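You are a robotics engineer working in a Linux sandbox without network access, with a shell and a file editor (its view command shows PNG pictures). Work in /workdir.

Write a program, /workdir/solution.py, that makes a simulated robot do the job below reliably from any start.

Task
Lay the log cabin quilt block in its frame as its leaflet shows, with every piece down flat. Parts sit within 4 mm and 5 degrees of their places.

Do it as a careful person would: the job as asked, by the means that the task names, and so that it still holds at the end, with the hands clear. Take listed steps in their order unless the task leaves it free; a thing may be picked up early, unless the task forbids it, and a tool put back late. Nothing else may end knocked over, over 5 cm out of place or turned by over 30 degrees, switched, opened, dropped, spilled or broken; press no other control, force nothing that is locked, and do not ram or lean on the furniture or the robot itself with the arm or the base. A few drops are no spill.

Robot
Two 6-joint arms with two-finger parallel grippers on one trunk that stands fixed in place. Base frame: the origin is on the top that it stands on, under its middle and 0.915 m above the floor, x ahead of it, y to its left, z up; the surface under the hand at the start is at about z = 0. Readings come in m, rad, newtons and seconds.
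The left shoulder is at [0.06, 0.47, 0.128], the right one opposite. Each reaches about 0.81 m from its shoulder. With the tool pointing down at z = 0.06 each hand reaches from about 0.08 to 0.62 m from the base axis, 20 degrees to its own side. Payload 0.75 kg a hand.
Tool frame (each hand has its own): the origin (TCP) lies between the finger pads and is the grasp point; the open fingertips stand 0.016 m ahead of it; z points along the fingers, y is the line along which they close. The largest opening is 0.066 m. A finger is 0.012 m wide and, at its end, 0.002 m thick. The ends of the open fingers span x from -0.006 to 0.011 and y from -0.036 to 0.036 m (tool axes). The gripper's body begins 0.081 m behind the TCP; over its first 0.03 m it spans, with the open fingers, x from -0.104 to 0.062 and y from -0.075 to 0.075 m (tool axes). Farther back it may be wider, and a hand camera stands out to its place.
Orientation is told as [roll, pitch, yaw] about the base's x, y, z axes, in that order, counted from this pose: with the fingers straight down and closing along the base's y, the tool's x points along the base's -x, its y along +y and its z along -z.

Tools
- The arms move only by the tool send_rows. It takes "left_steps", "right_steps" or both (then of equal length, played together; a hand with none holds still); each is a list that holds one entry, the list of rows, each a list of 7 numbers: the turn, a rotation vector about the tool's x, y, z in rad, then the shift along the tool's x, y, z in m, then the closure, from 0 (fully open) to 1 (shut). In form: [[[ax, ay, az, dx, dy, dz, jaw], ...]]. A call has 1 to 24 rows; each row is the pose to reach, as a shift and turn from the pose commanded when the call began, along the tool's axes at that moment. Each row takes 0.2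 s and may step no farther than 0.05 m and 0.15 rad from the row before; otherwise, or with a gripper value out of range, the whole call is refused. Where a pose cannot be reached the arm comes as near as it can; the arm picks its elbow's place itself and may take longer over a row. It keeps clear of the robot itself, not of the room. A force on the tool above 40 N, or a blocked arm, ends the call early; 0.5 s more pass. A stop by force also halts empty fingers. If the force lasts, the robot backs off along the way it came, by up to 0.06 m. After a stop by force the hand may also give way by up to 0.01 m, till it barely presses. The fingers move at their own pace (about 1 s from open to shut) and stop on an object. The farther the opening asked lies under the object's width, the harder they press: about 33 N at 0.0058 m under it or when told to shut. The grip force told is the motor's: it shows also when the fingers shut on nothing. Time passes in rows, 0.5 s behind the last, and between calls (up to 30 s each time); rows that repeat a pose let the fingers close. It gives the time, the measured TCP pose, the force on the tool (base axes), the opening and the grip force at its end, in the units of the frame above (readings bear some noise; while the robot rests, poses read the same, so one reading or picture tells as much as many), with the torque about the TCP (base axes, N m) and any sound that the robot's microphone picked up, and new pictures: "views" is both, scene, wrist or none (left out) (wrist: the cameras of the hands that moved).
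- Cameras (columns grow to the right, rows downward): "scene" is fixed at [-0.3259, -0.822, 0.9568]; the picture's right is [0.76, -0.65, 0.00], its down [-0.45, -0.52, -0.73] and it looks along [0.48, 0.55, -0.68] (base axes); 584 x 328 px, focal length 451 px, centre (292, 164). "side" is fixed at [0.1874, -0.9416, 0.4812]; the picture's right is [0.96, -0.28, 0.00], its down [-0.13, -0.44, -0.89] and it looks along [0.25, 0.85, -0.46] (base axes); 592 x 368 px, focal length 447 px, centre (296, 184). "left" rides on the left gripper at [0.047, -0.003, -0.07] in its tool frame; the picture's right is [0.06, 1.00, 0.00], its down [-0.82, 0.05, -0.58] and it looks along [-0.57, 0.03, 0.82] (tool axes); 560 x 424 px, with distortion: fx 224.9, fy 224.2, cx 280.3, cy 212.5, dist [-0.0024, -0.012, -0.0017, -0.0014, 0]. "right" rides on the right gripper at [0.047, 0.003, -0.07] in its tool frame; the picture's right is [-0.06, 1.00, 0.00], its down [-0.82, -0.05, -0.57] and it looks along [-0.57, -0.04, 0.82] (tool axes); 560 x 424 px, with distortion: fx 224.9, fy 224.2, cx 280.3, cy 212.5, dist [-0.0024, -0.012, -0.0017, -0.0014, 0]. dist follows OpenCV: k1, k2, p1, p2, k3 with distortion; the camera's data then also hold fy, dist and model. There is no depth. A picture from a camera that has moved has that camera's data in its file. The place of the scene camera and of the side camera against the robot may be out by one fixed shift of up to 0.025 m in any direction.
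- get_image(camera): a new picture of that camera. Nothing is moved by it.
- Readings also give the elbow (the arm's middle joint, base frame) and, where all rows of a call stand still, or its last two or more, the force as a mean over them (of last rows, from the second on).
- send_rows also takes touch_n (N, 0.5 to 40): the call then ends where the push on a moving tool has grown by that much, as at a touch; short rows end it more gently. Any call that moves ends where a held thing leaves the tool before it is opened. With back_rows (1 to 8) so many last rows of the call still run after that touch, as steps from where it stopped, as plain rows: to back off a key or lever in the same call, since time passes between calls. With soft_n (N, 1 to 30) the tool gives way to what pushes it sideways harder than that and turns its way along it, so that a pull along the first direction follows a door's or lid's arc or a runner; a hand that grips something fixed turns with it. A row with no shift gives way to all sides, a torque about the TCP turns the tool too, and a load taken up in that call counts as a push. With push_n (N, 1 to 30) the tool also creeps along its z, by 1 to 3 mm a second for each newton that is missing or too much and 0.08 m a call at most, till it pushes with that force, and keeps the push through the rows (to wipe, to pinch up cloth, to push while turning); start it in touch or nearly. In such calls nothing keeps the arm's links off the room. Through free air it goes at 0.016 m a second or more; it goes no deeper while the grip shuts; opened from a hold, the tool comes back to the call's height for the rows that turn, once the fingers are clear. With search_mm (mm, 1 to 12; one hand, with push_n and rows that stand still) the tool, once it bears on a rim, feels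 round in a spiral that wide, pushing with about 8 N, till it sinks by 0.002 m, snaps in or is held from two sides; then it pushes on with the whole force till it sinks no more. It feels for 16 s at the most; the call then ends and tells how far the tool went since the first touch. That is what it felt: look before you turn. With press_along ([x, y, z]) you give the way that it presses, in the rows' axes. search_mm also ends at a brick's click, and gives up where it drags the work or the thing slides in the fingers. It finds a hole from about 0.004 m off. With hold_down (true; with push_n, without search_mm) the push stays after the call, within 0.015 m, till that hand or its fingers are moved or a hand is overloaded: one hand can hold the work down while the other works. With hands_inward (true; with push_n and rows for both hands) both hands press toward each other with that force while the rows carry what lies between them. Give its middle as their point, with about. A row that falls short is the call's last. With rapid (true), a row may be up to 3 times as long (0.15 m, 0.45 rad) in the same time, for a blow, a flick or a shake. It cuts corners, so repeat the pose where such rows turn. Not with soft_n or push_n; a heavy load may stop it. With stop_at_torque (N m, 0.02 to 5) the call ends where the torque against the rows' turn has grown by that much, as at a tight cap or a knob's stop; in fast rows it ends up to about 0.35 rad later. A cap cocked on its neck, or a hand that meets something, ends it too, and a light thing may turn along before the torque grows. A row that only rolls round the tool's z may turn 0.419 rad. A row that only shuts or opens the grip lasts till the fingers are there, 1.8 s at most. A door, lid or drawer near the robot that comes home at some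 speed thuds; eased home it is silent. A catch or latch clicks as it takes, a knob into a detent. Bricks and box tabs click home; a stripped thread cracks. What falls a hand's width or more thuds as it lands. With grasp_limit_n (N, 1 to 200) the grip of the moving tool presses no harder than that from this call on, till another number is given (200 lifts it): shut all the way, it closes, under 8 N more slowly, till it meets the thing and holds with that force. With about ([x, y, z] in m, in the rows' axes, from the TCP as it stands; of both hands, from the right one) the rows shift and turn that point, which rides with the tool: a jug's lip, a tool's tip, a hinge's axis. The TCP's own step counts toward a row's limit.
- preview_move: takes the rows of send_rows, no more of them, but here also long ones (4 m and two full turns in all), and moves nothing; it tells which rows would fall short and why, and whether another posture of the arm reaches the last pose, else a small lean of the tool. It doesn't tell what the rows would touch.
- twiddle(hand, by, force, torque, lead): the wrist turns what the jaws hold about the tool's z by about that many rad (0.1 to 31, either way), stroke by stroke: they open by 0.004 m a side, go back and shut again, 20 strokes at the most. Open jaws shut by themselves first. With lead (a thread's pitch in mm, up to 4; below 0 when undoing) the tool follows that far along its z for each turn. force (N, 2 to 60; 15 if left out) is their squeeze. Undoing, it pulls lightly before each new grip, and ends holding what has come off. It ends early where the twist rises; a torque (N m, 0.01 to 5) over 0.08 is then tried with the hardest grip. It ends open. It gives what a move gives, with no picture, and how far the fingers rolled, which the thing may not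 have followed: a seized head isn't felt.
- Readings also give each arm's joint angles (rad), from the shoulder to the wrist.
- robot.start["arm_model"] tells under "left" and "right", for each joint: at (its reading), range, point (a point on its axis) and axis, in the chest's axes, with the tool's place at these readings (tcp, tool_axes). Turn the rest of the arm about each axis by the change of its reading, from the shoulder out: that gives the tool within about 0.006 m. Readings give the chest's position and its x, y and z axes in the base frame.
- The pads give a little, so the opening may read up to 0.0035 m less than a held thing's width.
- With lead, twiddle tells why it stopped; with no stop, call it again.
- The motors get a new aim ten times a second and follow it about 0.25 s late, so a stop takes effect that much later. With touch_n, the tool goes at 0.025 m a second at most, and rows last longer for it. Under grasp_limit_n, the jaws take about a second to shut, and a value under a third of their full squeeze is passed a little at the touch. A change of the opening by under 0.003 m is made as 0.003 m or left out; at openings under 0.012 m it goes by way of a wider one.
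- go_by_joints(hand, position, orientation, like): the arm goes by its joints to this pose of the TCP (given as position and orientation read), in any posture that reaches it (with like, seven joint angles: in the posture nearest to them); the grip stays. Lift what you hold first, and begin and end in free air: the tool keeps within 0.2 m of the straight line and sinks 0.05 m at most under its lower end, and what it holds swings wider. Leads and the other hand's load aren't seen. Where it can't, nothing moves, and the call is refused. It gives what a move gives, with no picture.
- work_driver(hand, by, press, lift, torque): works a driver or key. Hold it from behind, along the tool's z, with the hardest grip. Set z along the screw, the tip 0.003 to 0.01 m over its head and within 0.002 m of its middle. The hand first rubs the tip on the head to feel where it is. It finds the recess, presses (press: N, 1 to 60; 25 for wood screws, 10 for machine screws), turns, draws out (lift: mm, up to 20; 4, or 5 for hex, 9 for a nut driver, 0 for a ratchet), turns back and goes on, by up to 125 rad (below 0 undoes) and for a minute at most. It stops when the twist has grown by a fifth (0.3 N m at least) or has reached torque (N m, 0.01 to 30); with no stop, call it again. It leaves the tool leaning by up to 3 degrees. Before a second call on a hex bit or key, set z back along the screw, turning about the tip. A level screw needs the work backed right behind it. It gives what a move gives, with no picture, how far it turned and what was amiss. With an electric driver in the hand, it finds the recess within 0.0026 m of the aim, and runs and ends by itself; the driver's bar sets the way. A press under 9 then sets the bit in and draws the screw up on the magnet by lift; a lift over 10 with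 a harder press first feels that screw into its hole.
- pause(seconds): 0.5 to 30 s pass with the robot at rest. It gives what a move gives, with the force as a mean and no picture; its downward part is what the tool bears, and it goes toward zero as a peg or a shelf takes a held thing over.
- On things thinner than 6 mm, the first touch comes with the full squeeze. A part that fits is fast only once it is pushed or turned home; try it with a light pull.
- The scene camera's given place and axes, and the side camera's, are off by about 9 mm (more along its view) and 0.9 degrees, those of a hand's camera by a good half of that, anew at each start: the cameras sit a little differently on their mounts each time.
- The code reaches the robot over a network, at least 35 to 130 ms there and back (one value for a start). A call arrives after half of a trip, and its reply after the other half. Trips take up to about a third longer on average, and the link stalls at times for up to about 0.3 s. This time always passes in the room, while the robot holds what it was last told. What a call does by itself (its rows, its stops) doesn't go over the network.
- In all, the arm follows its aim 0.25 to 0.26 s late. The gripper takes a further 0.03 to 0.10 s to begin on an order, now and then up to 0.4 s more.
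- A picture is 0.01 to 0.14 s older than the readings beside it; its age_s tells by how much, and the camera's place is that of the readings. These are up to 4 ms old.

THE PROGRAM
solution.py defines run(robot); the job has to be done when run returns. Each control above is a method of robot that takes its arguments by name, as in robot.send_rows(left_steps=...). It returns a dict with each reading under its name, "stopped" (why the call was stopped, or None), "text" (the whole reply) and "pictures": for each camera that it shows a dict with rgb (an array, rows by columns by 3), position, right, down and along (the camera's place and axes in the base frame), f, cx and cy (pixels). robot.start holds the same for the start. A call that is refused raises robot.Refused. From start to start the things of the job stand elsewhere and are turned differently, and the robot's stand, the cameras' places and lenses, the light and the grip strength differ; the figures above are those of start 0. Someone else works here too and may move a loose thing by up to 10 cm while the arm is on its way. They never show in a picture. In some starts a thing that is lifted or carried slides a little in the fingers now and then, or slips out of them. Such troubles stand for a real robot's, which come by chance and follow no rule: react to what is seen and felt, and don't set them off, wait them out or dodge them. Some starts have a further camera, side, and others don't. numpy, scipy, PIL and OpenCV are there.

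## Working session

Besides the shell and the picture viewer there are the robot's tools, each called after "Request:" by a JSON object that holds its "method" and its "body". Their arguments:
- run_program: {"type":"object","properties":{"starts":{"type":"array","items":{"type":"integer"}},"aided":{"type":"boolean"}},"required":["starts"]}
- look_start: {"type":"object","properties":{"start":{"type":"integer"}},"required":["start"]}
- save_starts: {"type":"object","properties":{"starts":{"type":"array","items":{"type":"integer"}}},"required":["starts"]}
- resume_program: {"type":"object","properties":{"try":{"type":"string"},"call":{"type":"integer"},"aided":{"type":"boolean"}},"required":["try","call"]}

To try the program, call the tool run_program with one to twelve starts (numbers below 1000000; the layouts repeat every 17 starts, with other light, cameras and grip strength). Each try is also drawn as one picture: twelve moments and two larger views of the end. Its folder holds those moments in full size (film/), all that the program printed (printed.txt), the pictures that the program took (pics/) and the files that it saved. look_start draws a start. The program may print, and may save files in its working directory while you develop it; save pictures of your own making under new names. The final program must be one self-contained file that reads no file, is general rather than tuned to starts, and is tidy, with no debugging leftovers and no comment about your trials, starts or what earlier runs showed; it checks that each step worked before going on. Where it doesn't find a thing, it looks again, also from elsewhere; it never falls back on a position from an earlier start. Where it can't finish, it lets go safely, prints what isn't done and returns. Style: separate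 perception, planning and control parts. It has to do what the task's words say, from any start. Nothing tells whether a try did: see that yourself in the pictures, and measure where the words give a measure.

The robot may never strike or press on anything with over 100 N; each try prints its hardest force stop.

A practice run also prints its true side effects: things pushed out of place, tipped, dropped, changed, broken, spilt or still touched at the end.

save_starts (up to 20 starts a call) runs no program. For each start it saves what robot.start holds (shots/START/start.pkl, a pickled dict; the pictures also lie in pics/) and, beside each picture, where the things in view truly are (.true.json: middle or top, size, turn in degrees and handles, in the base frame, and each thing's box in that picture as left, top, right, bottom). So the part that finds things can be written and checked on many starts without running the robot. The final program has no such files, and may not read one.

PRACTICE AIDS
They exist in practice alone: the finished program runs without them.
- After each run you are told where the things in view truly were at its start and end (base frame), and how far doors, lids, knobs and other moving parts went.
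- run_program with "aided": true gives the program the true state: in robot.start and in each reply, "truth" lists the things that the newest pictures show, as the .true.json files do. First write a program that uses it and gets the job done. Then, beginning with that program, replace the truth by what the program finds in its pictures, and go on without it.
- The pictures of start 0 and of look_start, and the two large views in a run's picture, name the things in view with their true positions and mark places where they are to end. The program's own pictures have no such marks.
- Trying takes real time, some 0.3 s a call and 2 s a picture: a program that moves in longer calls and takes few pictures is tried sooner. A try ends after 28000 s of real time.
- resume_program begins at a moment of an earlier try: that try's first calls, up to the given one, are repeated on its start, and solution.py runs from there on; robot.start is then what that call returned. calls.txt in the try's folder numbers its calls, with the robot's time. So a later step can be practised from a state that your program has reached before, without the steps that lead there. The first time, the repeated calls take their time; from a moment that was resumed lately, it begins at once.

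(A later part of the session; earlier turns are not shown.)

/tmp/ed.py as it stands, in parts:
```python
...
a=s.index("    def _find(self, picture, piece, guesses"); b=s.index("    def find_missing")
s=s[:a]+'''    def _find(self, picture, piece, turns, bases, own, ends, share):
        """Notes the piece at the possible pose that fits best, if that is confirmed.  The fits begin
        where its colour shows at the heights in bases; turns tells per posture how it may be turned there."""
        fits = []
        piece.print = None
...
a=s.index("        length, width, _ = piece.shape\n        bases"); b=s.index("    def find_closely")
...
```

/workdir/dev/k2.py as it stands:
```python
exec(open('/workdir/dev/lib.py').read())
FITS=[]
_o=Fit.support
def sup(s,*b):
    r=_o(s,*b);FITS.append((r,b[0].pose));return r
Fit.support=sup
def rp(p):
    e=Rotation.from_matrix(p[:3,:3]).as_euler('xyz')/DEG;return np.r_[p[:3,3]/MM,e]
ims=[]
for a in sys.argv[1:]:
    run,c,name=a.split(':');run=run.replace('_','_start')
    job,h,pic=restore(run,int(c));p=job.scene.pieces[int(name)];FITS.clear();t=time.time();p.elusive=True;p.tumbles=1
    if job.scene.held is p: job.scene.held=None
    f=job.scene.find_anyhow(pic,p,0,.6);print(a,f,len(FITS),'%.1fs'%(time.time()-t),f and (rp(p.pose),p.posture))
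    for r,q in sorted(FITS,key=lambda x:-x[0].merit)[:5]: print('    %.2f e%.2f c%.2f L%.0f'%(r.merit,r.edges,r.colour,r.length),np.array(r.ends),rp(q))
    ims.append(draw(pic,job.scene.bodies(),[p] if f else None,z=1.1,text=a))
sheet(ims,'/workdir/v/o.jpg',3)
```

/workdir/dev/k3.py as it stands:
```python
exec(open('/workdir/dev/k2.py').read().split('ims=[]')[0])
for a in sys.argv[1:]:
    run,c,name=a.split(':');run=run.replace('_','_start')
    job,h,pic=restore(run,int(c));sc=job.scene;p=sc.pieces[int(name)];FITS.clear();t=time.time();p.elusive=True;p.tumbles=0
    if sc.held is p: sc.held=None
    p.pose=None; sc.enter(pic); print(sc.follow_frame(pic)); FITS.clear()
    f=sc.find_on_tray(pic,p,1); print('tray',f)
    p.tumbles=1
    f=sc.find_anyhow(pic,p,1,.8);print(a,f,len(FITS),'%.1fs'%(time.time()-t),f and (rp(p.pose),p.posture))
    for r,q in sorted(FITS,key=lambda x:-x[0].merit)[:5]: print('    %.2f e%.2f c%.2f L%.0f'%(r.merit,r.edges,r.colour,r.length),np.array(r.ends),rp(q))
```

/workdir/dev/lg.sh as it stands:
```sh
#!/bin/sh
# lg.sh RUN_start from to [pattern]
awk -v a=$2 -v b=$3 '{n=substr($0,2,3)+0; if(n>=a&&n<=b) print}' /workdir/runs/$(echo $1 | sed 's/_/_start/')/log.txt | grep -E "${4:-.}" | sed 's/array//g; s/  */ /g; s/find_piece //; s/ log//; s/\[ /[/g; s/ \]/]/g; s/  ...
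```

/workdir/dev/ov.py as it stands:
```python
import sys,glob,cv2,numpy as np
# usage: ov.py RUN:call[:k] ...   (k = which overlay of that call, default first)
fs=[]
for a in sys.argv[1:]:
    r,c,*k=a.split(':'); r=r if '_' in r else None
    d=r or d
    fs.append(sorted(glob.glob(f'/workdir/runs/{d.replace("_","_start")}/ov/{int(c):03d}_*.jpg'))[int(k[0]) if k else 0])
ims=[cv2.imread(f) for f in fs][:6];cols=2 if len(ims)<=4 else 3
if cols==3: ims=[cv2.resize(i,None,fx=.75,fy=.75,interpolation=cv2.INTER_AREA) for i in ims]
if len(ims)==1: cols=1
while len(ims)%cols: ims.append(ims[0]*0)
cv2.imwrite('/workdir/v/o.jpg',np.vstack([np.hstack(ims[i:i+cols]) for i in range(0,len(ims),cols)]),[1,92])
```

```bash
cd /workdir && ls -ld --time-style=full-iso dev/src_028 dev/resume.py runs/029* runs/030* runs/031* solution.py runs/032_start6[12] runs/032_start72 dev/src_032| awk '{print $6,substr($7,1,8),$9}'; for s in runs/032_*; do tail -1 $s/log.txt; done; W=170 dev/lg.sh 032_72 214 275
```

```text
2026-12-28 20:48:23 dev/resume.py
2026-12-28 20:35:18 dev/src_028
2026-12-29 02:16:19 dev/src_032
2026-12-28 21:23:28 runs/029_start56
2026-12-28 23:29:24 runs/030_start54
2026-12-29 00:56:33 runs/031_start43
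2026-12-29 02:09:35 runs/032_start61
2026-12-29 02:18:53 runs/032_start62
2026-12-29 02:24:55 runs/032_start72
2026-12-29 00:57:08 solution.py
[583  1234] cpu 322
[194   422] cpu 145
[624  1303] cpu 333
[527  1036] cpu 250
[413   829] cpu 198
[675  1408] cpu 337
[170   369] cpu 114
[544  1070] cpu 218
[591  1215] cpu 329
[547  1118] cpu 292
[498   971] cpu 222
[274   615] cpu 225
[214 409] move r [380.1 -484.5 91.] 9 miss [-0.1 -0.2 -1. 0. 0.2 0.2] calls 1 op 23.5
[214 409] INSERT right long purple
[214 409] FORCED DROP mid long purple
[215 412] move r [348. -403.5 101.] 6 miss [-0.5 -0.2 0.9 0.1 0. 0.1] calls 1 op 23.5
[217 414] PRINT Mishap: forced drop.
[218 414] GIVE_UP_HOLD
[219 416] SEARCH long purple
[220 418] move r [313.5 -403.8 180.] 0 miss [-0.9 -0.2 -1.6 -0.1 0.2 -0.] calls 1 op 65.5
[221 418] find_on_tray e2 long yellow True (([368.3, -362.5, 15.7]), ([0., 0., 9.3]), 0)
[221 418] find_on_tray e2 red hearth square True (([247.1, -507.2, 21.2]), ([0., 0., -80.7]), 0)
[221 418] find_anyhow e0 long purple True (([349.6, -402.9, 14.9]), ([1.5, 0.5, 10.3]), 1)
[222 434] move r [300.7 -411.7 92.4] 10 miss [-0.2 -0.1 0.5 0.1 0.1 0.] calls 1 op 65.5
[223 434] find_on_tray e1 long purple True (([349.7, -403.2, 15.1]), ([0., 0., 9.8]), 1)
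[223 434] print long purple top [0.98] [0.1 -0.1 -0.7 0. 0. -0.2]
[223 434] PICK right long purple
[224 437] move r [300.8 -411.6 91.9] 10 miss [-0.4 -0.5 0. 0.2 0.2 0.1] calls 1 op 40.3
[225 437] print long purple top [0.98] [-0. 0.1 0.2 0.1 0. 0.1]
[226 439] move r [349.7 -403.2 52.3] 10 miss [-1.2 -0.5 0.6 -0. -0.1 -0.1] calls 1 op 40.3
[227 439] print long purple top [0.97] [-1. -0.1 0.3 0.2 0.4 -0.1]
[229 442] REPLY stopped in row 6 (right hand): the force on the tool passed its limit at 61 N (the readings are from after the stop); the commanded pose is now the measur
[229 442] PRINT Mishap: the right arm stopped: stopped in row 6 (right hand): the force on the tool passed its limit at 61 N (the readings are from after the stop); the c
[231 446] SEARCH long purple
[232 448] move r [319.1 -403.4 180.] 0 miss [-0.4 -0.3 -1.5 0. -0. 0.2] calls 1 op 66.1
[233 448] find_on_tray e2 long yellow True (([368.2, -362.3, 15.2]), ([0., 0., 9.3]), 0)
[233 448] find_on_tray e2 red hearth square True (([246.7, -507.3, 20.9]), ([0., 0., -80.4]), 0)
[233 448] find_anyhow e0 long purple True (([350.2, -405.7, 13.4]), ([-13.3, -0.5, 9.8]), 1)
[234 463] move r [301.2 -414.2 90.9] 10 miss [-0.2 -0.1 1.1 0. -0.1 0.] calls 1 op 66.1
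[235 463] find_on_tray e1 long purple True (([241.8, -322.7, 14.5]), ([0., 0., 9.4]), 1)
[235 463] print long purple top [0.02, 0.55] [13.4 2.9 -5.1 0.1 -3.3 -0.5]
[235 463] PICK right long purple
[236 468] move r [205.3 -325.4 88.] 9 miss [-0.1 -1.2 0.3 0.1 -0. 0.] calls 1 op 40.9
[237 468] print long purple top [0.01, 0.44] None
[237 468] follow long purple False L437 e0.74 c0.79 ends[1.0, 0.0] rel [8.2 5.8 1.7 -0. -0. -0.4] chi 2.8 at [247.6 -324.2 7.3] 9.4
[237 468] PRINT Mishap: the long purple is not where it was.
[237 468] SEARCH long purple
[238 472] move r [224.5 -317.7 180.] 0 miss [-0.1 -0.3 -0.9 -0.2 0.1 -0.1] calls 1 op 66.1
[239 472] find_on_tray e2 short purple True (([254.1, -322.7, 15.2]), ([0., 0., 9.4]), 0)
[239 472] find_on_tray e2 short green True (([238.9, -383.9, 18.9]), ([0., 0., 13.2]), 0)
[239 472] find_on_tray e2 long cream True (([383.5, -301.3, 19.]), ([0., 0., 9.7]), 0)
[239 472] find_anyhow e0 long purple True (([350.3, -404.3, 14.8]), ([0.1, 0.2, 9.7]), 1)
[240 493] move r [301.3 -412.6 92.3] 10 miss [-0.2 -0.9 0.2 -0. 0. -0.1] calls 1 op 66.1
[241 493] find_on_tray e1 long purple True (([241.8, -322.9, 14.1]), ([0., 0., 9.5]), 1)
[241 493] print long purple top [0.02, 0.55] [13.2 2.6 -4.7 0.2 -3.2 -0.4]
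[241 493] PICK right long purple
[242 498] move r [205.3 -325.9 88.] 9 miss [0.1 -1.3 -0.2 -0. 0.1 0.1] calls 1 op 40.9
[243 498] print long purple top [0.01, 0.43] None
[243 498] follow long purple False L438 e0.76 c0.77 ends[1.0, 0.0] rel [8. 4.9 1.3 -0. -0. -0.3] chi 2.6 at [247.5 -323.9 7.7] 9.4
[243 498] PRINT Mishap: the long purple is not where it was.
[243 498] SEARCH long purple
[244 502] move r [224.4 -318.1 180.] 0 miss [-0. -0. -0.2 -0.2 0.1 -0.1] calls 1 op 66.1
[245 502] find_on_tray e2 short purple True (([253.9, -322.6, 14.9]), ([0., 0., 9.6]), 0)
[245 502] find_on_tray e2 short green True (([238.7, -383.6, 19.]), ([0., 0., 13.2]), 0)
[245 502] find_anyhow e0 long purple True (([350.2, -404.1, 14.3]), ([0.2, 0.1, 9.8]), 1)
[246 521] move r [301.2 -412.5 91.8] 10 miss [-0.2 -0.1 0. -0.2 0. -0.3] calls 1 op 66.1
[247 521] find_on_tray e1 long purple True (([241.8, -322.7, 13.7]), ([0., 0., 9.4]), 1)
[247 521] print long purple top [0.02, 0.56] [13.2 2.6 -4.7 0.2 -3.3 -0.5]
[247 521] PICK right long purple
[248 526] move r [205.3 -325.7 88.] 9 miss [-0.5 -0.7 -0.8 -0.1 0. 0.1] calls 1 op 40.9
[249 526] print long purple top [0.02, 0.43] None
[249 526] follow long purple False L438 e0.74 c0.78 ends[1.0, 0.0] rel [8. 5.4 1.3 -0. -0. -0.5] chi 2.7 at [247.6 -324.1 7.3] 9.5
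[249 526] PRINT Mishap: the long purple is not where it was.
[249 526] SEARCH long purple
[250 530] move r [224.4 -318. 180.] 0 miss [-0.5 -1.1 -0.6 -0.1 0.1 0.] calls 1 op 66.1
[251 530] find_on_tray e2 short purple True (([358.7, -401.4, 17.8]), ([0., 0., 10.1]), 0)
[251 530] find_on_tray e2 short green True (([238.9, -384., 19.1]), ([0., 0., 13.3]), 0)
[251 530] find_anyhow e0 long purple True (([350.5, -404.4, 14.4]), ([0.5, 0.1, 9.7]), 1)
[252 548] move r [301.4 -412.8 91.9] 10 miss [-0.4 -0.2 0.2 0.2 -0. 0.1] calls 1 op 66.1
[253 548] find_on_tray e1 long purple True (([241.7, -322.6, 14.1]), ([0., 0., 9.5]), 1)
[253 548] print long purple top [0.03, 0.55] None
[253 548] print long purple top [0.03, 0.24] None
[253 548] find_anyhow e1 long purple True (([350.1, -403.1, 14.2]), ([0.1, -0.8, 9.8]), 1)
[253 548] print long purple top [0.98] [-0.4 -0. 0.4 0. 0.8 -0.1]
[253 548] PICK right long purple
[254 562] move r [300.7 -411.5 92.1] 10 miss [0.7 -1.1 0.4 0.1 -0.1 0.] calls 1 op 40.9
[255 562] print long purple top [0.98] [0.3 -0.3 -0.2 -0.2 -0.1 -0.]
[256 564] move r [349.9 -403.4 52.1] 10 miss [0.1 0.3 0.2 0.1 0.1 0.] calls 1 op 40.9
[257 564] print long purple top [0.97] [-1. 0.4 0.4 0.4 0.5 -0.1]
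[259 568] REPLY stopped in row 6 (right hand): the force on the tool passed its limit at 60 N (the readings are from after the stop); the commanded pose is now the measur
[259 568] PRINT Mishap: the right arm stopped: stopped in row 6 (right hand): the force on the tool passed its limit at 60 N (the readings are from after the stop); the c
[261 571] SEARCH long purple
[262 573] move r [319.4 -403.2 180.] 0 miss [0.2 -0.1 -1. -0.1 0.1 0.1] calls 1 op 66.1
[263 573] find_on_tray e2 long yellow True (([368.5, -362.4, 15.2]), ([0., 0., 9.2]), 0)
[263 573] find_on_tray e2 red hearth square True (([247., -507.5, 20.5]), ([0., 0., -80.2]), 0)
[263 573] find_anyhow e0 long purple True (([349.5, -403.6, 15.1]), ([0.2, 1.2, 10.4]), '', 'SIDE', 1)
[264 588] move r [300.6 -412.6 93.4] 10 miss [-0. -0.4 0.5 0.1 0. -0.1] calls 1 op 66.1
[265 588] find_on_tray e1 long purple True (([241.6, -323., 14.2]), ([0., 0., 9.5]), 1)
[265 588] print long purple top [0.04, 0.54] None
[265 588] print long purple top [0.04, 0.2] None
[265 588] find_anyhow e1 long purple True (([350.4, -403.4, 14.1]), ([-0.4, -0.8, 9.8]), 1)
[265 588] print long purple top [0.98] [-0.5 0. 0.6 0.4 0.9 -0.1]
[265 588] PICK right long purple
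[266 603] move r [300.9 -411.8 92.2] 10 miss [-0.3 -0.6 -0.2 0.1 0.1 -0.] calls 1 op 40.9
[267 603] print long purple top [0.98] [-0.1 0.1 -0.3 -0. -0. -0.]
[268 605] move r [349.7 -403.2 52.2] 10 miss [-0.2 -0.4 0.3 -0. -0.1 -0.] calls 1 op 40.9
[269 605] print long purple top [0.97] [-0.7 -0.2 0.4 0.2 0.4 -0.1]
[271 609] REPLY stopped in row 6 (right hand): the force on the tool passed its limit at 60 N (the readings are from after the stop); the commanded pose is now the measur
[271 609] PRINT Mishap: the right arm stopped: stopped in row 6 (right hand): the force on the tool passed its limit at 60 N (the readings are from after the stop); the c
[271 609] PRINT Not done, as the right arm stopped: stopped in row 6 (right hand): the force on the tool passed its limit at 60 N (the readings are from after the stop); 
[274 615] move r [240. -370. 300.] 0 miss [0.4 -0.2 -0.1 0.1 0. 0.1] calls 1 op 30.0
[274 615] cpu 225
```

```bash
cd /workdir && python3 dev/ov.py 032_72:225 :227 :235:0 :269
```

```text
(no output)
```

View /workdir/v/o.jpg

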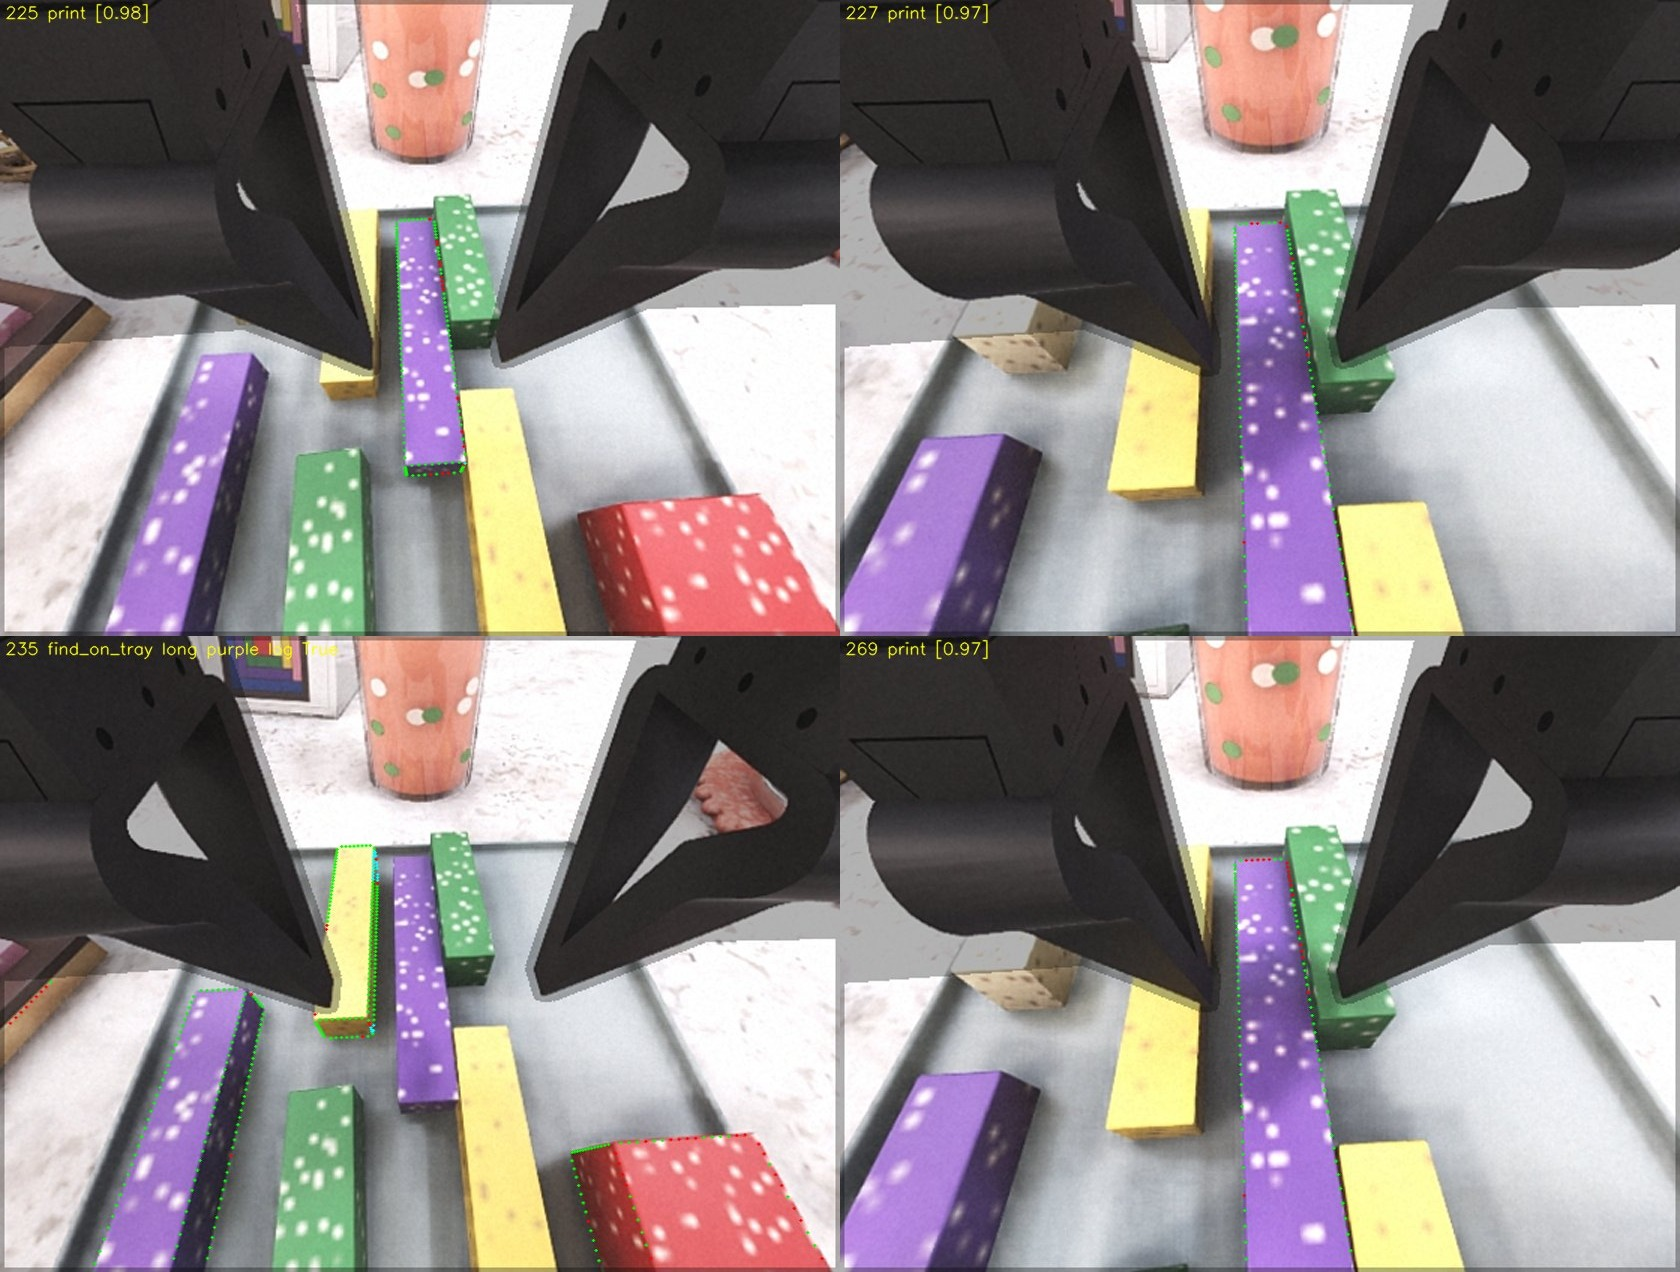

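```bash
cd /workdir && W=165 dev/lg.sh 032_62 25 194 "[A-Z][A-Z][A-Z]|find_anyhow|move.*calls [2-9]|find_on_tray e1" | head -120
```

```text
[25 56] move l [249.9 301.8 27.3] -9 miss [-0.5 -0.6 -0.2 0.1 0.2 -0.] calls 2 op 41.0
[27 60] INSERT left long blue
[27 60] FORCED DROP mid long blue
[30 64] PRINT Mishap: forced drop.
[31 65] GIVE_UP_HOLD
[32 66] SEARCH long blue
[34 68] find_anyhow e0 long blue True (([225.4, 208.3, 10.9]), ([-7., -0.3, -8.9]), 1)
[36 79] PICK left long blue
[44 93] REPLY stopped in row 8 (left hand): the force on the tool passed its limit at 42 N (the readings are from after the stop); the commanded pose is now the meas
[44 93] PRINT Mishap: the left arm stopped: stopped in row 8 (left hand): the force on the tool passed its limit at 42 N (the readings are from after the stop); the 
[46 96] SEARCH long blue
[48 98] find_anyhow e0 long blue True (([226.7, 207.2, 12.4]), ([-8.8, 0.8, -8.6]), 1)
[50 109] PICK left long blue
[60 126] move l [161.9 216.2 30.] -9 miss [1.2 -3.5 6.5 -1.4 -0.4 -0.1] calls 5 op 30.8
[61 126] PRINT Mishap: the long blue is not in the fingers.
[61 126] GIVE_UP_HOLD
[62 128] SEARCH long blue
[64 131] find_anyhow e0 long blue True (([227., 203.7, 13.1]), ([-5.1, 0.9, -7.8]), 1)
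[66 143] PICK left long blue
[76 160] move l [227.6 202.7 30.9] -8 miss [0.9 -2.4 5.9 -1. -0.6 -0.1] calls 5 op 31.5
[77 161] PRINT Mishap: the long blue is not in the fingers.
[77 161] GIVE_UP_HOLD
[78 163] SEARCH long blue
[80 166] find_anyhow e0 long blue True (([227.6, 196.8, 12.7]), ([12.9, 0.7, -8.3]), 1)
[82 177] PICK left long blue
[92 194] move l [228.1 196.2 31.] -8 miss [1. -2.3 5.8 -1. -0.5 0.1] calls 5 op 30.8
[93 195] PRINT Mishap: the long blue is not in the fingers.
[93 195] GIVE_UP_HOLD
[94 196] SEARCH long blue
[96 199] find_anyhow e0 long blue True (([227.6, 190.9, 11.9]), ([-1.1, 1.6, -7.6]), 1)
[98 210] PICK left long blue
[106 222] move l [202.3 194.3 31.] -8 miss [0.2 -0.8 -0.1 -0. -0. -0.1] calls 3 op 31.9
[108 226] INSERT left long blue
[113 235] move l [198.1 7.6 58.6] -5 miss [0.6 0.4 -0.4 0.1 -0.1 -0.1] calls 3 op 23.2
[116 240] MISFIT along 0.9 outward [-4.1 -3.6] up [0.1 1.]
[117 242] PUSH_OUT left long blue
[117 242] LET_GO
[120 244] held [0.98] [25.7 0. 3.4 0.1 -0.4 -0.1] SLID 1.2
[120 244] MISFIT along 1.1 outward [-4.1 -4.8] up [-0.6 -1.4]
[122 246] MISFIT along -0.1 outward [0.2 0.4] up [0.1 -1.3]
[122 246] LET_GO
[123 248] CHECK left long blue
[125 250] MISFIT along -0.6 outward [0.1 0.4] up [-1. -1.3]
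[125 250] SEARCH short blue
[127 254] PICK left short blue
[136 271] move l [220.1 120.3 28.3] -6 miss [0.7 -2.6 7.5 -1. -0.5 -0.1] calls 5 op 41.0
[137 273] PRINT Mishap: the short blue is not in the fingers.
[137 273] GIVE_UP_HOLD
[138 274] SEARCH short blue
[140 276] find_anyhow e0 short blue True (([220.1, 114.7, 12.1]), ([-0., 0.5, -3.]), 1)
[142 286] PICK left short blue
[149 296] move l [220. 115.2 28.8] -3 miss [0.8 -0.8 -0.4 0. -0.1 -0.] calls 2 op 31.2
[151 300] HAND_ON left short blue
[151 300] FORCED DROP mid short blue
[154 305] PRINT Mishap: forced drop.
[155 306] GIVE_UP_HOLD
[156 306] SEARCH short blue
[158 309] find_anyhow e0 short blue True (([187.5, 15.1, 39.1]), ([-0.6, 1.7, -16.9]), 'frame', '', 1)
[160 316] find_anyhow e1 short blue False False
[162 322] find_anyhow e0 short blue False False
[164 331] find_anyhow e0 short blue False False
[166 337] find_anyhow e0 short blue False False
[168 343] find_anyhow e0 short blue False False
[170 348] find_anyhow e0 short blue False False
[172 354] find_anyhow e0 short blue False False
[174 357] find_anyhow e0 short blue False False
[177 364] find_anyhow e0 short blue True (([194.8, 21.3, 39.1]), ([13.4, -0.1, -16.7]), 'frame', '', 1)
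[179 372] find_anyhow e1 short blue False False
[181 380] find_anyhow e0 short blue False False
[183 390] find_anyhow e0 short blue False False
[185 395] find_anyhow e0 short blue False False
[187 400] find_anyhow e0 short blue False False
[189 406] find_anyhow e0 short blue False False
[191 412] find_anyhow e0 short blue False False
[193 417] find_anyhow e0 short blue False False
[193 417] PRINT Not done, as the short blue is not to be found. Not laid: short blue log, long pink log, short pink log, long purple log, short purple log, long yell
```

```bash
cd /workdir && python3 dev/ov.py 032_62:40 :56 :131 :158 :160:-1 :179:-1; python3 - <<'EOF'
import shutil;shutil.copy('/workdir/v/o.jpg','/workdir/v/a.jpg')
EOF
python3 dev/k3.py 032_62:160:1 032_62:179:1; W=165 dev/lg.sh 032_65 355 400 "[A-Z][A-Z][A-Z]|find_anyhow|move.*calls [2-9]|find_on_tray e1" | head -40
```

```text
True
tray False
032_62:160:1 False 0 2.3s False
True
tray False
032_62:179:1 False 0 2.3s False
[357 655] MISFIT along 1.0 outward [-3.6 -3.5] up [16.8 16.9]
[358 659] PUSH_OUT right long cream
[358 659] LET_GO
[361 661] MISFIT along 1.1 outward [-4.2 -4.4] up [-0.2 -0.2]
[363 665] MISFIT along 1.5 outward [-0.2 -0.4] up [-0.3 -0.2]
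[363 665] LET_GO
[364 668] CHECK right long cream
[366 670] MISFIT along 2.1 outward [-0.2 -0.3] up [0.5 -0.4]
[366 670] SEARCH short cream
[369 678] find_anyhow e0 short cream False False
[371 684] find_anyhow e0 short cream False False
[373 692] find_anyhow e0 short cream False False
[375 699] find_anyhow e0 short cream True (([315.6, 49.1, 18.5]), ([9.9, -7.3, -10.4]), 0)
[377 704] find_anyhow e1 short cream False False
[379 710] find_anyhow e0 short cream False False
[381 717] find_anyhow e0 short cream True (([251.7, 63.6, 32.6]), ([18.2, -0.6, -10.5]), 0)
[383 723] find_anyhow e1 short cream False False
[385 730] find_anyhow e0 short cream False False
[387 736] find_anyhow e0 short cream True (([169., 249.9, 18.4]), ([4.3, -0.8, -84.1]), 0)
[389 746] find_anyhow e1 short cream False False
[392 756] find_anyhow e0 short cream True (([359., -0.5, 16.]), ([5., 0.6, -10.6]), 0)
[394 768] find_anyhow e1 short cream False False
[396 774] find_anyhow e0 short cream True (([340., 24.8, 15.8]), ([1.6, -0.6, -74.3]), 0)
[398 784] move r [340. 24.8 97.3] 106 miss [-0.5 0.3 7.4 0.4 -0.2 0.] calls 2 op 66.0
[399 784] find_anyhow e1 short cream False FalseTraceback (most recent call last):
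  File "/workdir/dev/ov.py", line 7, in <module>
    fs.append(sorted(glob.glob(f'/workdir/runs/{d.replace("_","_start")}/ov/{int(c):03d}_*.jpg'))[int(k[0]) if k else 0])
              ~~~~~~~~~~~~~~~~~~~~~~~~~~~~~~~~~~~~~~~~~~~~~~~~~~~~~~~~~~~~~~~~~~~~~~~~~~~~~~~~~~~^^^^^^^^^^^^^^^^^^^^^^^
IndexError: list index out of range
```

View /workdir/v/a.jpg

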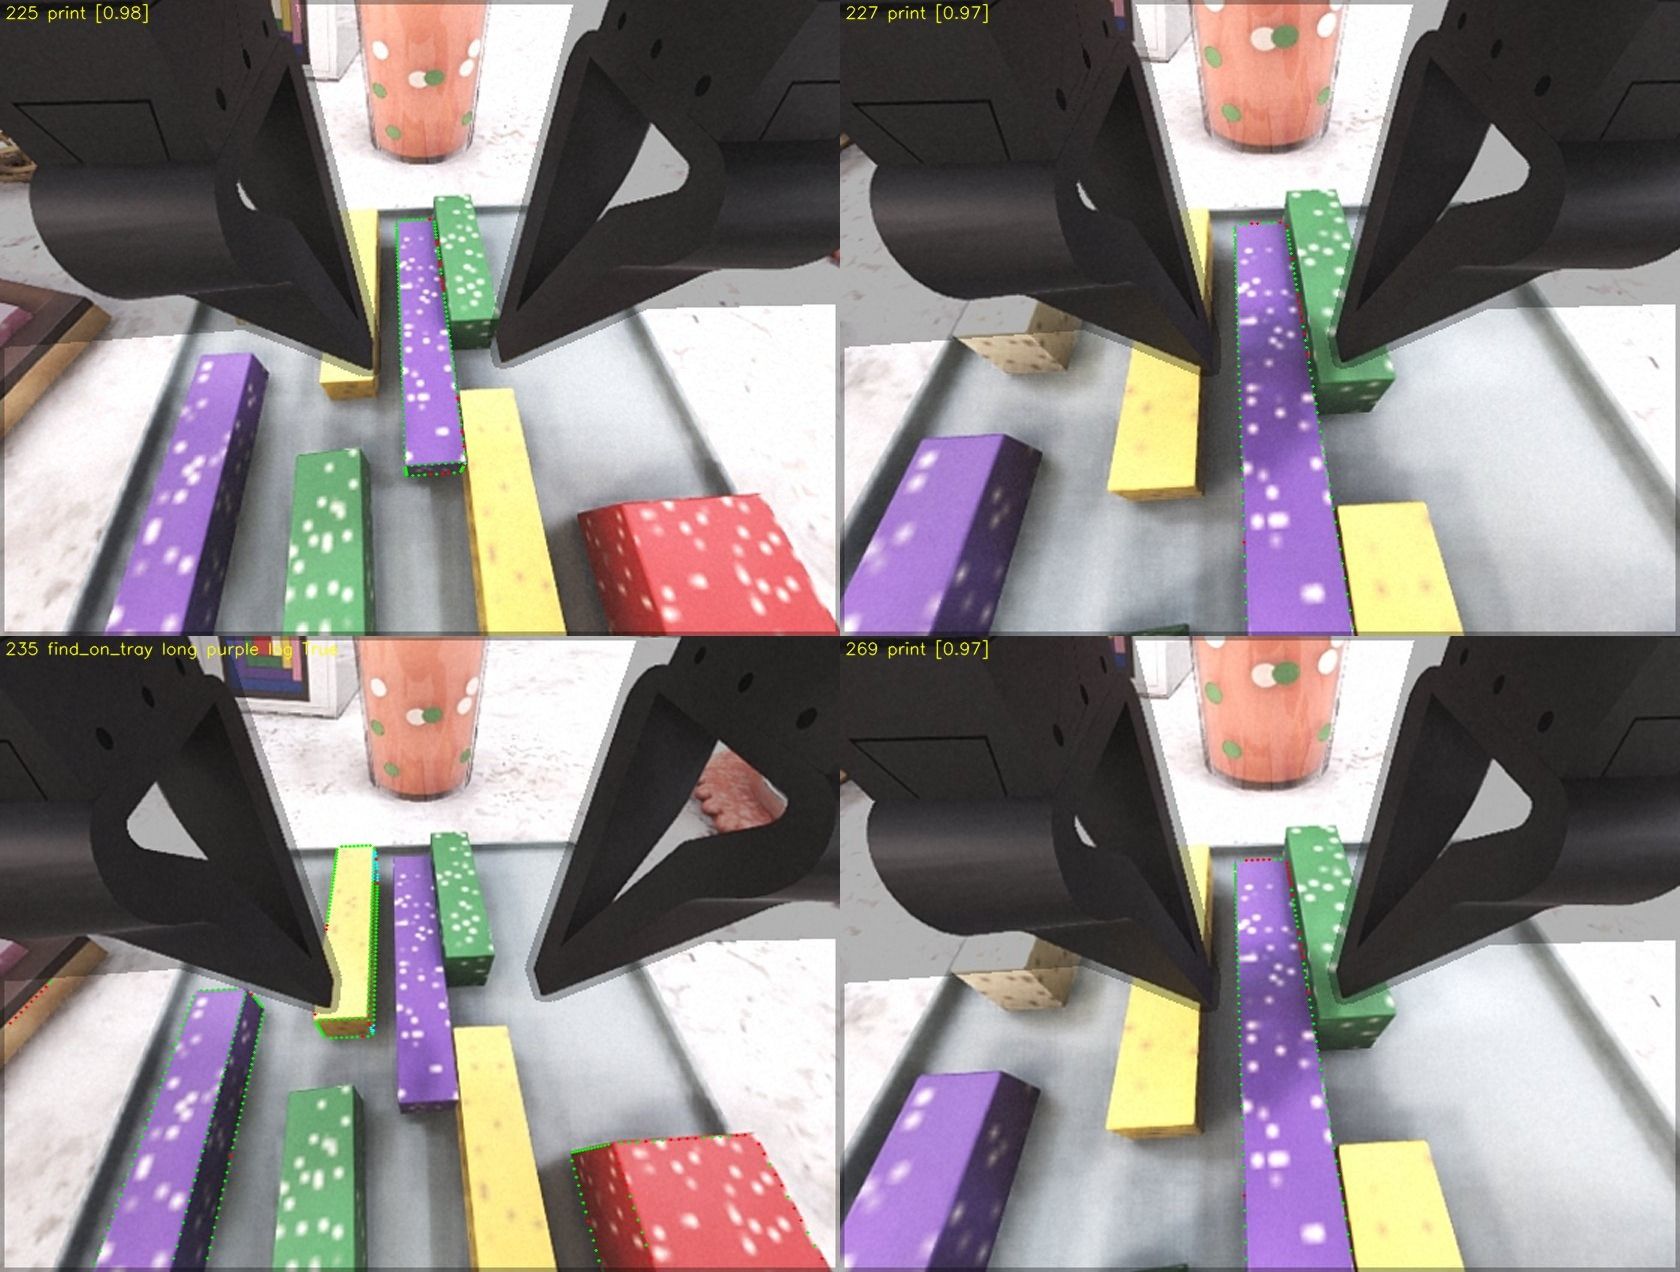

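```bash
cd /workdir && python3 - <<'EOF'
s=open('dev/ov.py').read()
s=s.replace("    fs.append(","    have=sorted({int(f.split('/')[-1][:3]) for f in glob.glob(f'/workdir/runs/{d.replace(\"_\",\"_start\")}/ov/*.jpg')}); c=min(have,key=lambda h:abs(h-int(c)))\n    fs.append(")
open('dev/ov.py','w').write(s)
EOF
python3 dev/ov.py 032_62:40 :131 :158 :160:-1 032_65:387 :389:-1; python3 dev/k3.py 032_65:389:11; grep -n "short cream" runs/032_start65/log.txt | head -5 | cut -c1-200;  grep -n "FORCED" runs/032_start65/log.txt
```

```text
True
tray False
032_65:389:11 True 126 11.1s (array([162.765, 251.755,  28.488,  -0.107,  -0.11 ,   1.724]), (2, 1, 0))
    1.47 e0.98 c0.98 L272 [1. 1.] [162.782 251.816  28.742  -0.155  -0.134   1.711]
    1.47 e0.98 c0.97 L271 [1. 1.] [162.765 251.755  28.488  -0.107  -0.11    1.724]
    1.04 e0.64 c0.92 L220 [0.847 0.425] [132.799  90.026  31.393 164.085  -0.512 -10.362]
    1.03 e0.56 c0.94 L324 [0.875 1.   ] [162.416 253.637  29.869  -7.544   6.188  93.43 ]
    0.99 e0.70 c0.62 L253 [1. 0.] [154.697 244.963  31.828 161.31   -1.948   1.617]
27:[ 19    38]   find_piece find_on_tray {'ends': 2} short cream log True (array([149.6, 255.8,  22.6]), array([ 0. ,  0. , -9.5]), '', '', 0)
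542:[366   670] SEARCH short cream log
545:[369   678]   find_piece find_anyhow {'ends': 0, 'share': 0.6} short cream log False False
547:[371   684]   find_piece find_anyhow {'ends': 0, 'share': 0.6} short cream log False False
549:[373   692]   find_piece find_anyhow {'ends': 0, 'share': 0.6} short cream log False False
36:[ 26    56] FORCED DROP mid long blue log
258:[179   330] FORCED DROP mid long purple log
462:[314   574] FORCED DROP lift short green log
```

View /workdir/v/o.jpg

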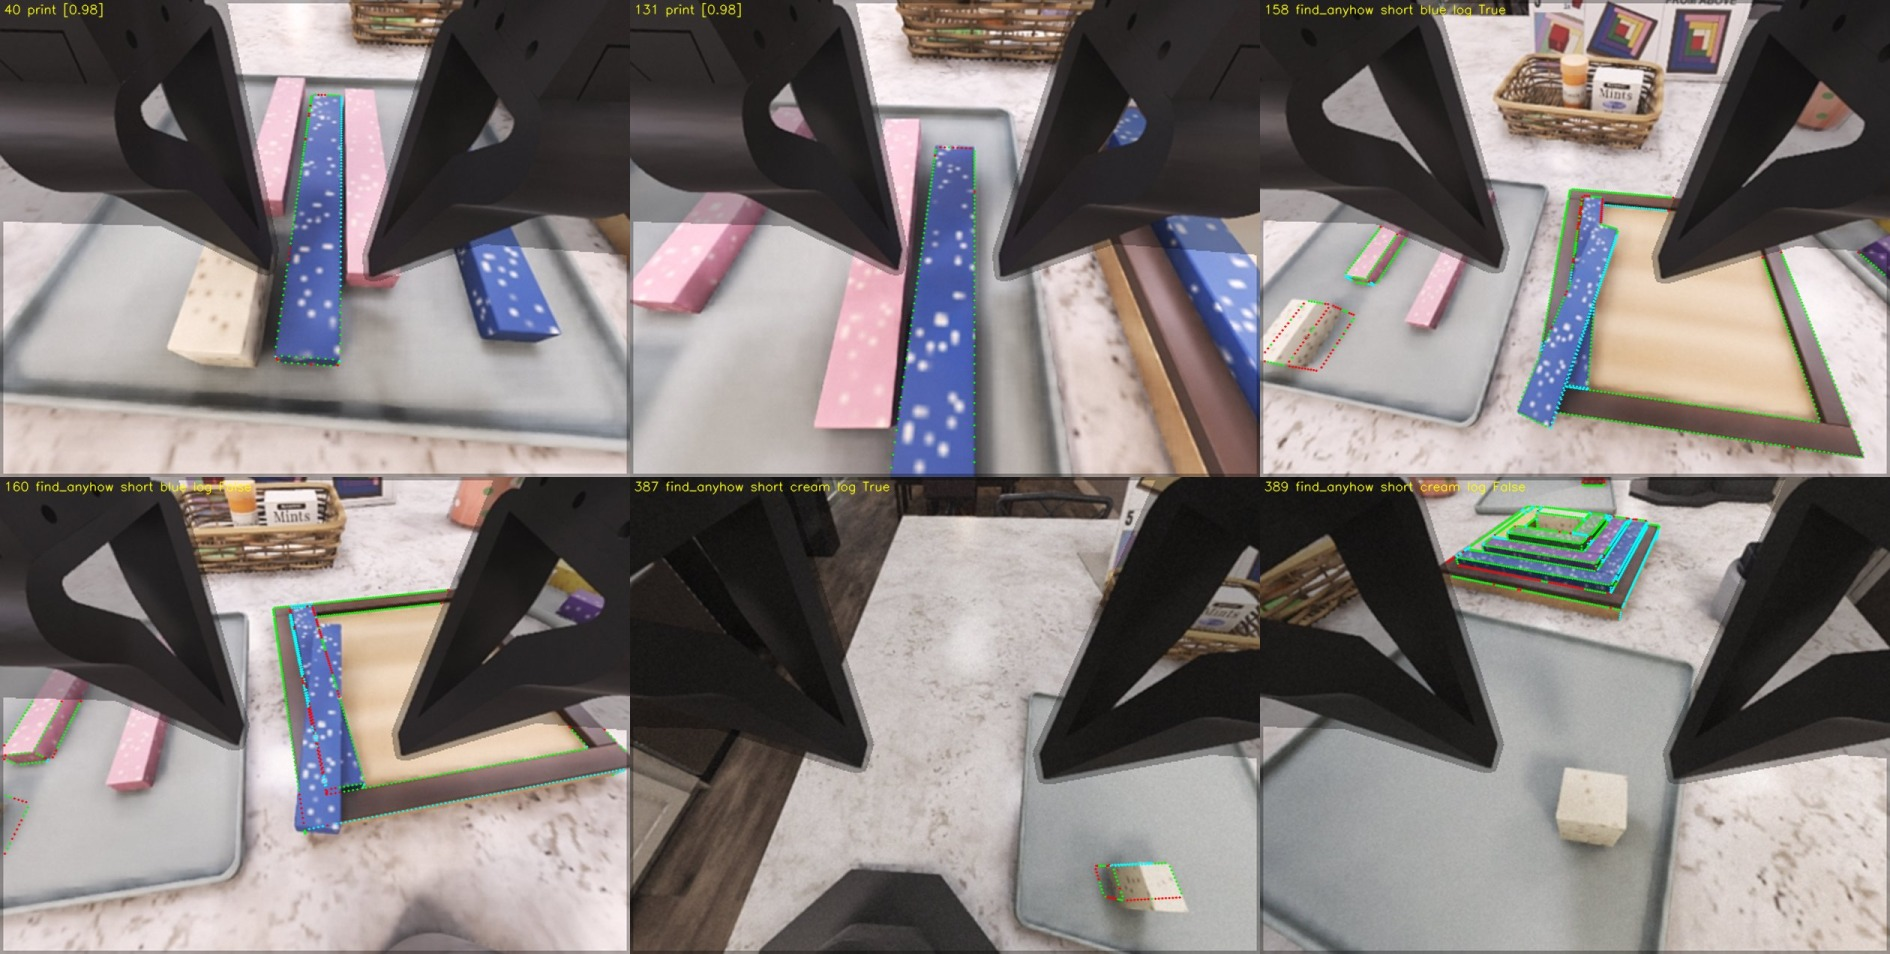

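```bash
cd /workdir && W=165 dev/lg.sh 032_67 50 170 "[A-Z][A-Z][A-Z]|find_anyhow|move.*calls [2-9]|find_on_tray e1|find_frame|follow frame False" | head -100;  python3 dev/ov.py 032_67:68 :84 :100 :118 :128 :140
```

```text
[54 100] HAND_ON left short blue
[54 100] FORCED DROP mid short blue
[57 104] PRINT Mishap: forced drop.
[58 105] GIVE_UP_HOLD
[59 106] SEARCH short blue
[61 108] find_anyhow e0 short blue True (([244.7, 56.7, 11.9]), ([3.5, 3.4, -5.8]), 1)
[63 116] find_anyhow e1 short blue True (([244.5, 57.4, 13.7]), ([6.1, 4., -5.9]), 1)
[63 116] PICK right short blue
[74 144] move r [184.6 58.3 34.4] -8 miss [0.4 1.4 7.3 0.7 -0.2 0.2] calls 5 op 30.2
[75 145] PRINT Mishap: the short blue is not in the fingers.
[75 145] GIVE_UP_HOLD
[76 146] SEARCH short blue
[78 149] find_anyhow e0 short blue True (([240.9, 53.6, 14.5]), ([-0.1, 5.3, -8.2]), 1)
[80 158] find_anyhow e1 short blue True (([240.9, 52.4, 12.7]), ([11.1, 2.9, -8.2]), 1)
[80 158] PICK right short blue
[90 179] move r [184.7 57.9 34.6] -8 miss [2. 1.9 7.3 0.8 -0.3 -0.1] calls 5 op 31.4
[91 180] PRINT Mishap: the short blue is not in the fingers.
[91 180] GIVE_UP_HOLD
[92 181] SEARCH short blue
[94 184] find_anyhow e0 short blue True (([216.6, 48.8, 37.4]), ([3.6, 1., -8.5]), '', 'SIDE', 1)
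[96 191] PICK right short blue
[96 191] DRAG_FREE right short blue
[100 199] move r [240.2 49. 39.5] -8 miss [-0.6 1.2 0.7 0.2 -0. 0.2] calls 3 op 0.0
[112 224] move r [239.1 43.8 24.8] -10 miss [0.9 2.6 14.2 1.3 -0.5 0.] calls 5 op 31.2
[113 225] PRINT Mishap: the short blue is not in the fingers.
[113 225] GIVE_UP_HOLD
[114 226] SEARCH short blue
[116 229] find_anyhow e0 short blue True (([236.3, -12.8, 23.]), ([0.6, -2.2, -9.]), 'frame', '', 1)
[118 242] MISFIT along 72.2 outward [-176.6 -2.1] up [-0.3 -3.4]
[118 242] PICK right short blue
[125 258] move r [227.9 -13.8 40.7] -9 miss [-0.3 -0.9 0.2 -0.2 0.1 0.1] calls 2 op 31.0
[127 262] INSERT right short blue
[129 267] follow frame False L923 e0.34 c0.42 ends[0.95, 0.83] rel [-2. 0.9 -0.2 0.2 0.3 -0.1] chi 1.7 at [220.6 -74.8 0.] -9.2
[129 267] follow frame False L930 e0.49 c0.42 ends[1.0, 0.77] rel [-2.4 3. -0.5 -0.1 0.1 0.2] chi 1.1 at [220.8 -78.5 0.] -9.7
[129 267] PRINT Mishap: the frame is not where it was.
[131 274] find_frame True ['L955 e0.84 c0.69 ends[1.0, 0.96]'] (([214.8, -100.1]), np.float64(-9.6))
[131 274] INSERT right short blue
[135 289] move r [130.7 -103. 61.9] 81 miss [-0.3 -0.4 0.2 -0. -0. -0.1] calls 2 op 23.4
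[138 295] MISFIT along 2.0 outward [-3.4 -3.2] up [0.2 5.3]
[139 299] PUSH_OUT right short blue
[139 299] LET_GO
[143 304] held [0.7, 0.7] [0.2 -0.1 10.6 -0.2 3.8 -0.] SLID -2.0
[143 304] MISFIT along 3.1 outward [-4.1 -3.3] up [-0. 4.4]
[143 304] PRINT Mishap: an end of the short blue is caught on the wall.
[143 304] INSERT right short blue
[147 315] move r [130.9 -104.3 55.9] 81 miss [-0.9 0. -0.2 -0. 0.2 0.1] calls 2 op 23.4
[150 321] MISFIT along 0.5 outward [-3.3 -3.] up [0.2 5.5]
[151 325] PUSH_OUT right short blue
[151 325] LET_GO
[154 328] held [0.68, 0.7] [0.3 -0.2 8. -0.1 7.7 -0.] SLID -1.9
[154 328] MISFIT along 1.9 outward [-3.9 -4.3] up [-0.1 4.4]
[154 328] PRINT Mishap: an end of the short blue is caught on the wall.
[154 328] INSERT right short blue
[158 340] move r [130.9 -105.1 58.1] 81 miss [0.2 -1.2 -1.3 -0.3 0.1 0.1] calls 2 op 23.4
[161 345] MISFIT along 0.9 outward [-3.7 -3.6] up [0.2 5.8]
[162 350] PUSH_OUT right short blue
[162 350] LET_GO
[165 352] held [0.68, 0.7] [0.3 -0.3 6.8 -0.3 11.8 0.] SLID -1.7
[165 352] MISFIT along 1.9 outward [-5. -4.] up [0. 3.9]
[165 352] PRINT Mishap: an end of the short blue is caught on the wall.
[165 352] PRINT Not done, as an end of the short blue is caught on the wall. Not laid: short blue log, long pink log, short pink log, long purple log, short purple l
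[165 352] SET_DOWN
[167 361] move r [224.3 -13. 87.3] -9 miss [1.2 -1.2 -2. -0.1 0.1 -0.] calls 2 op 23.4
[168 363] LET_GO
```

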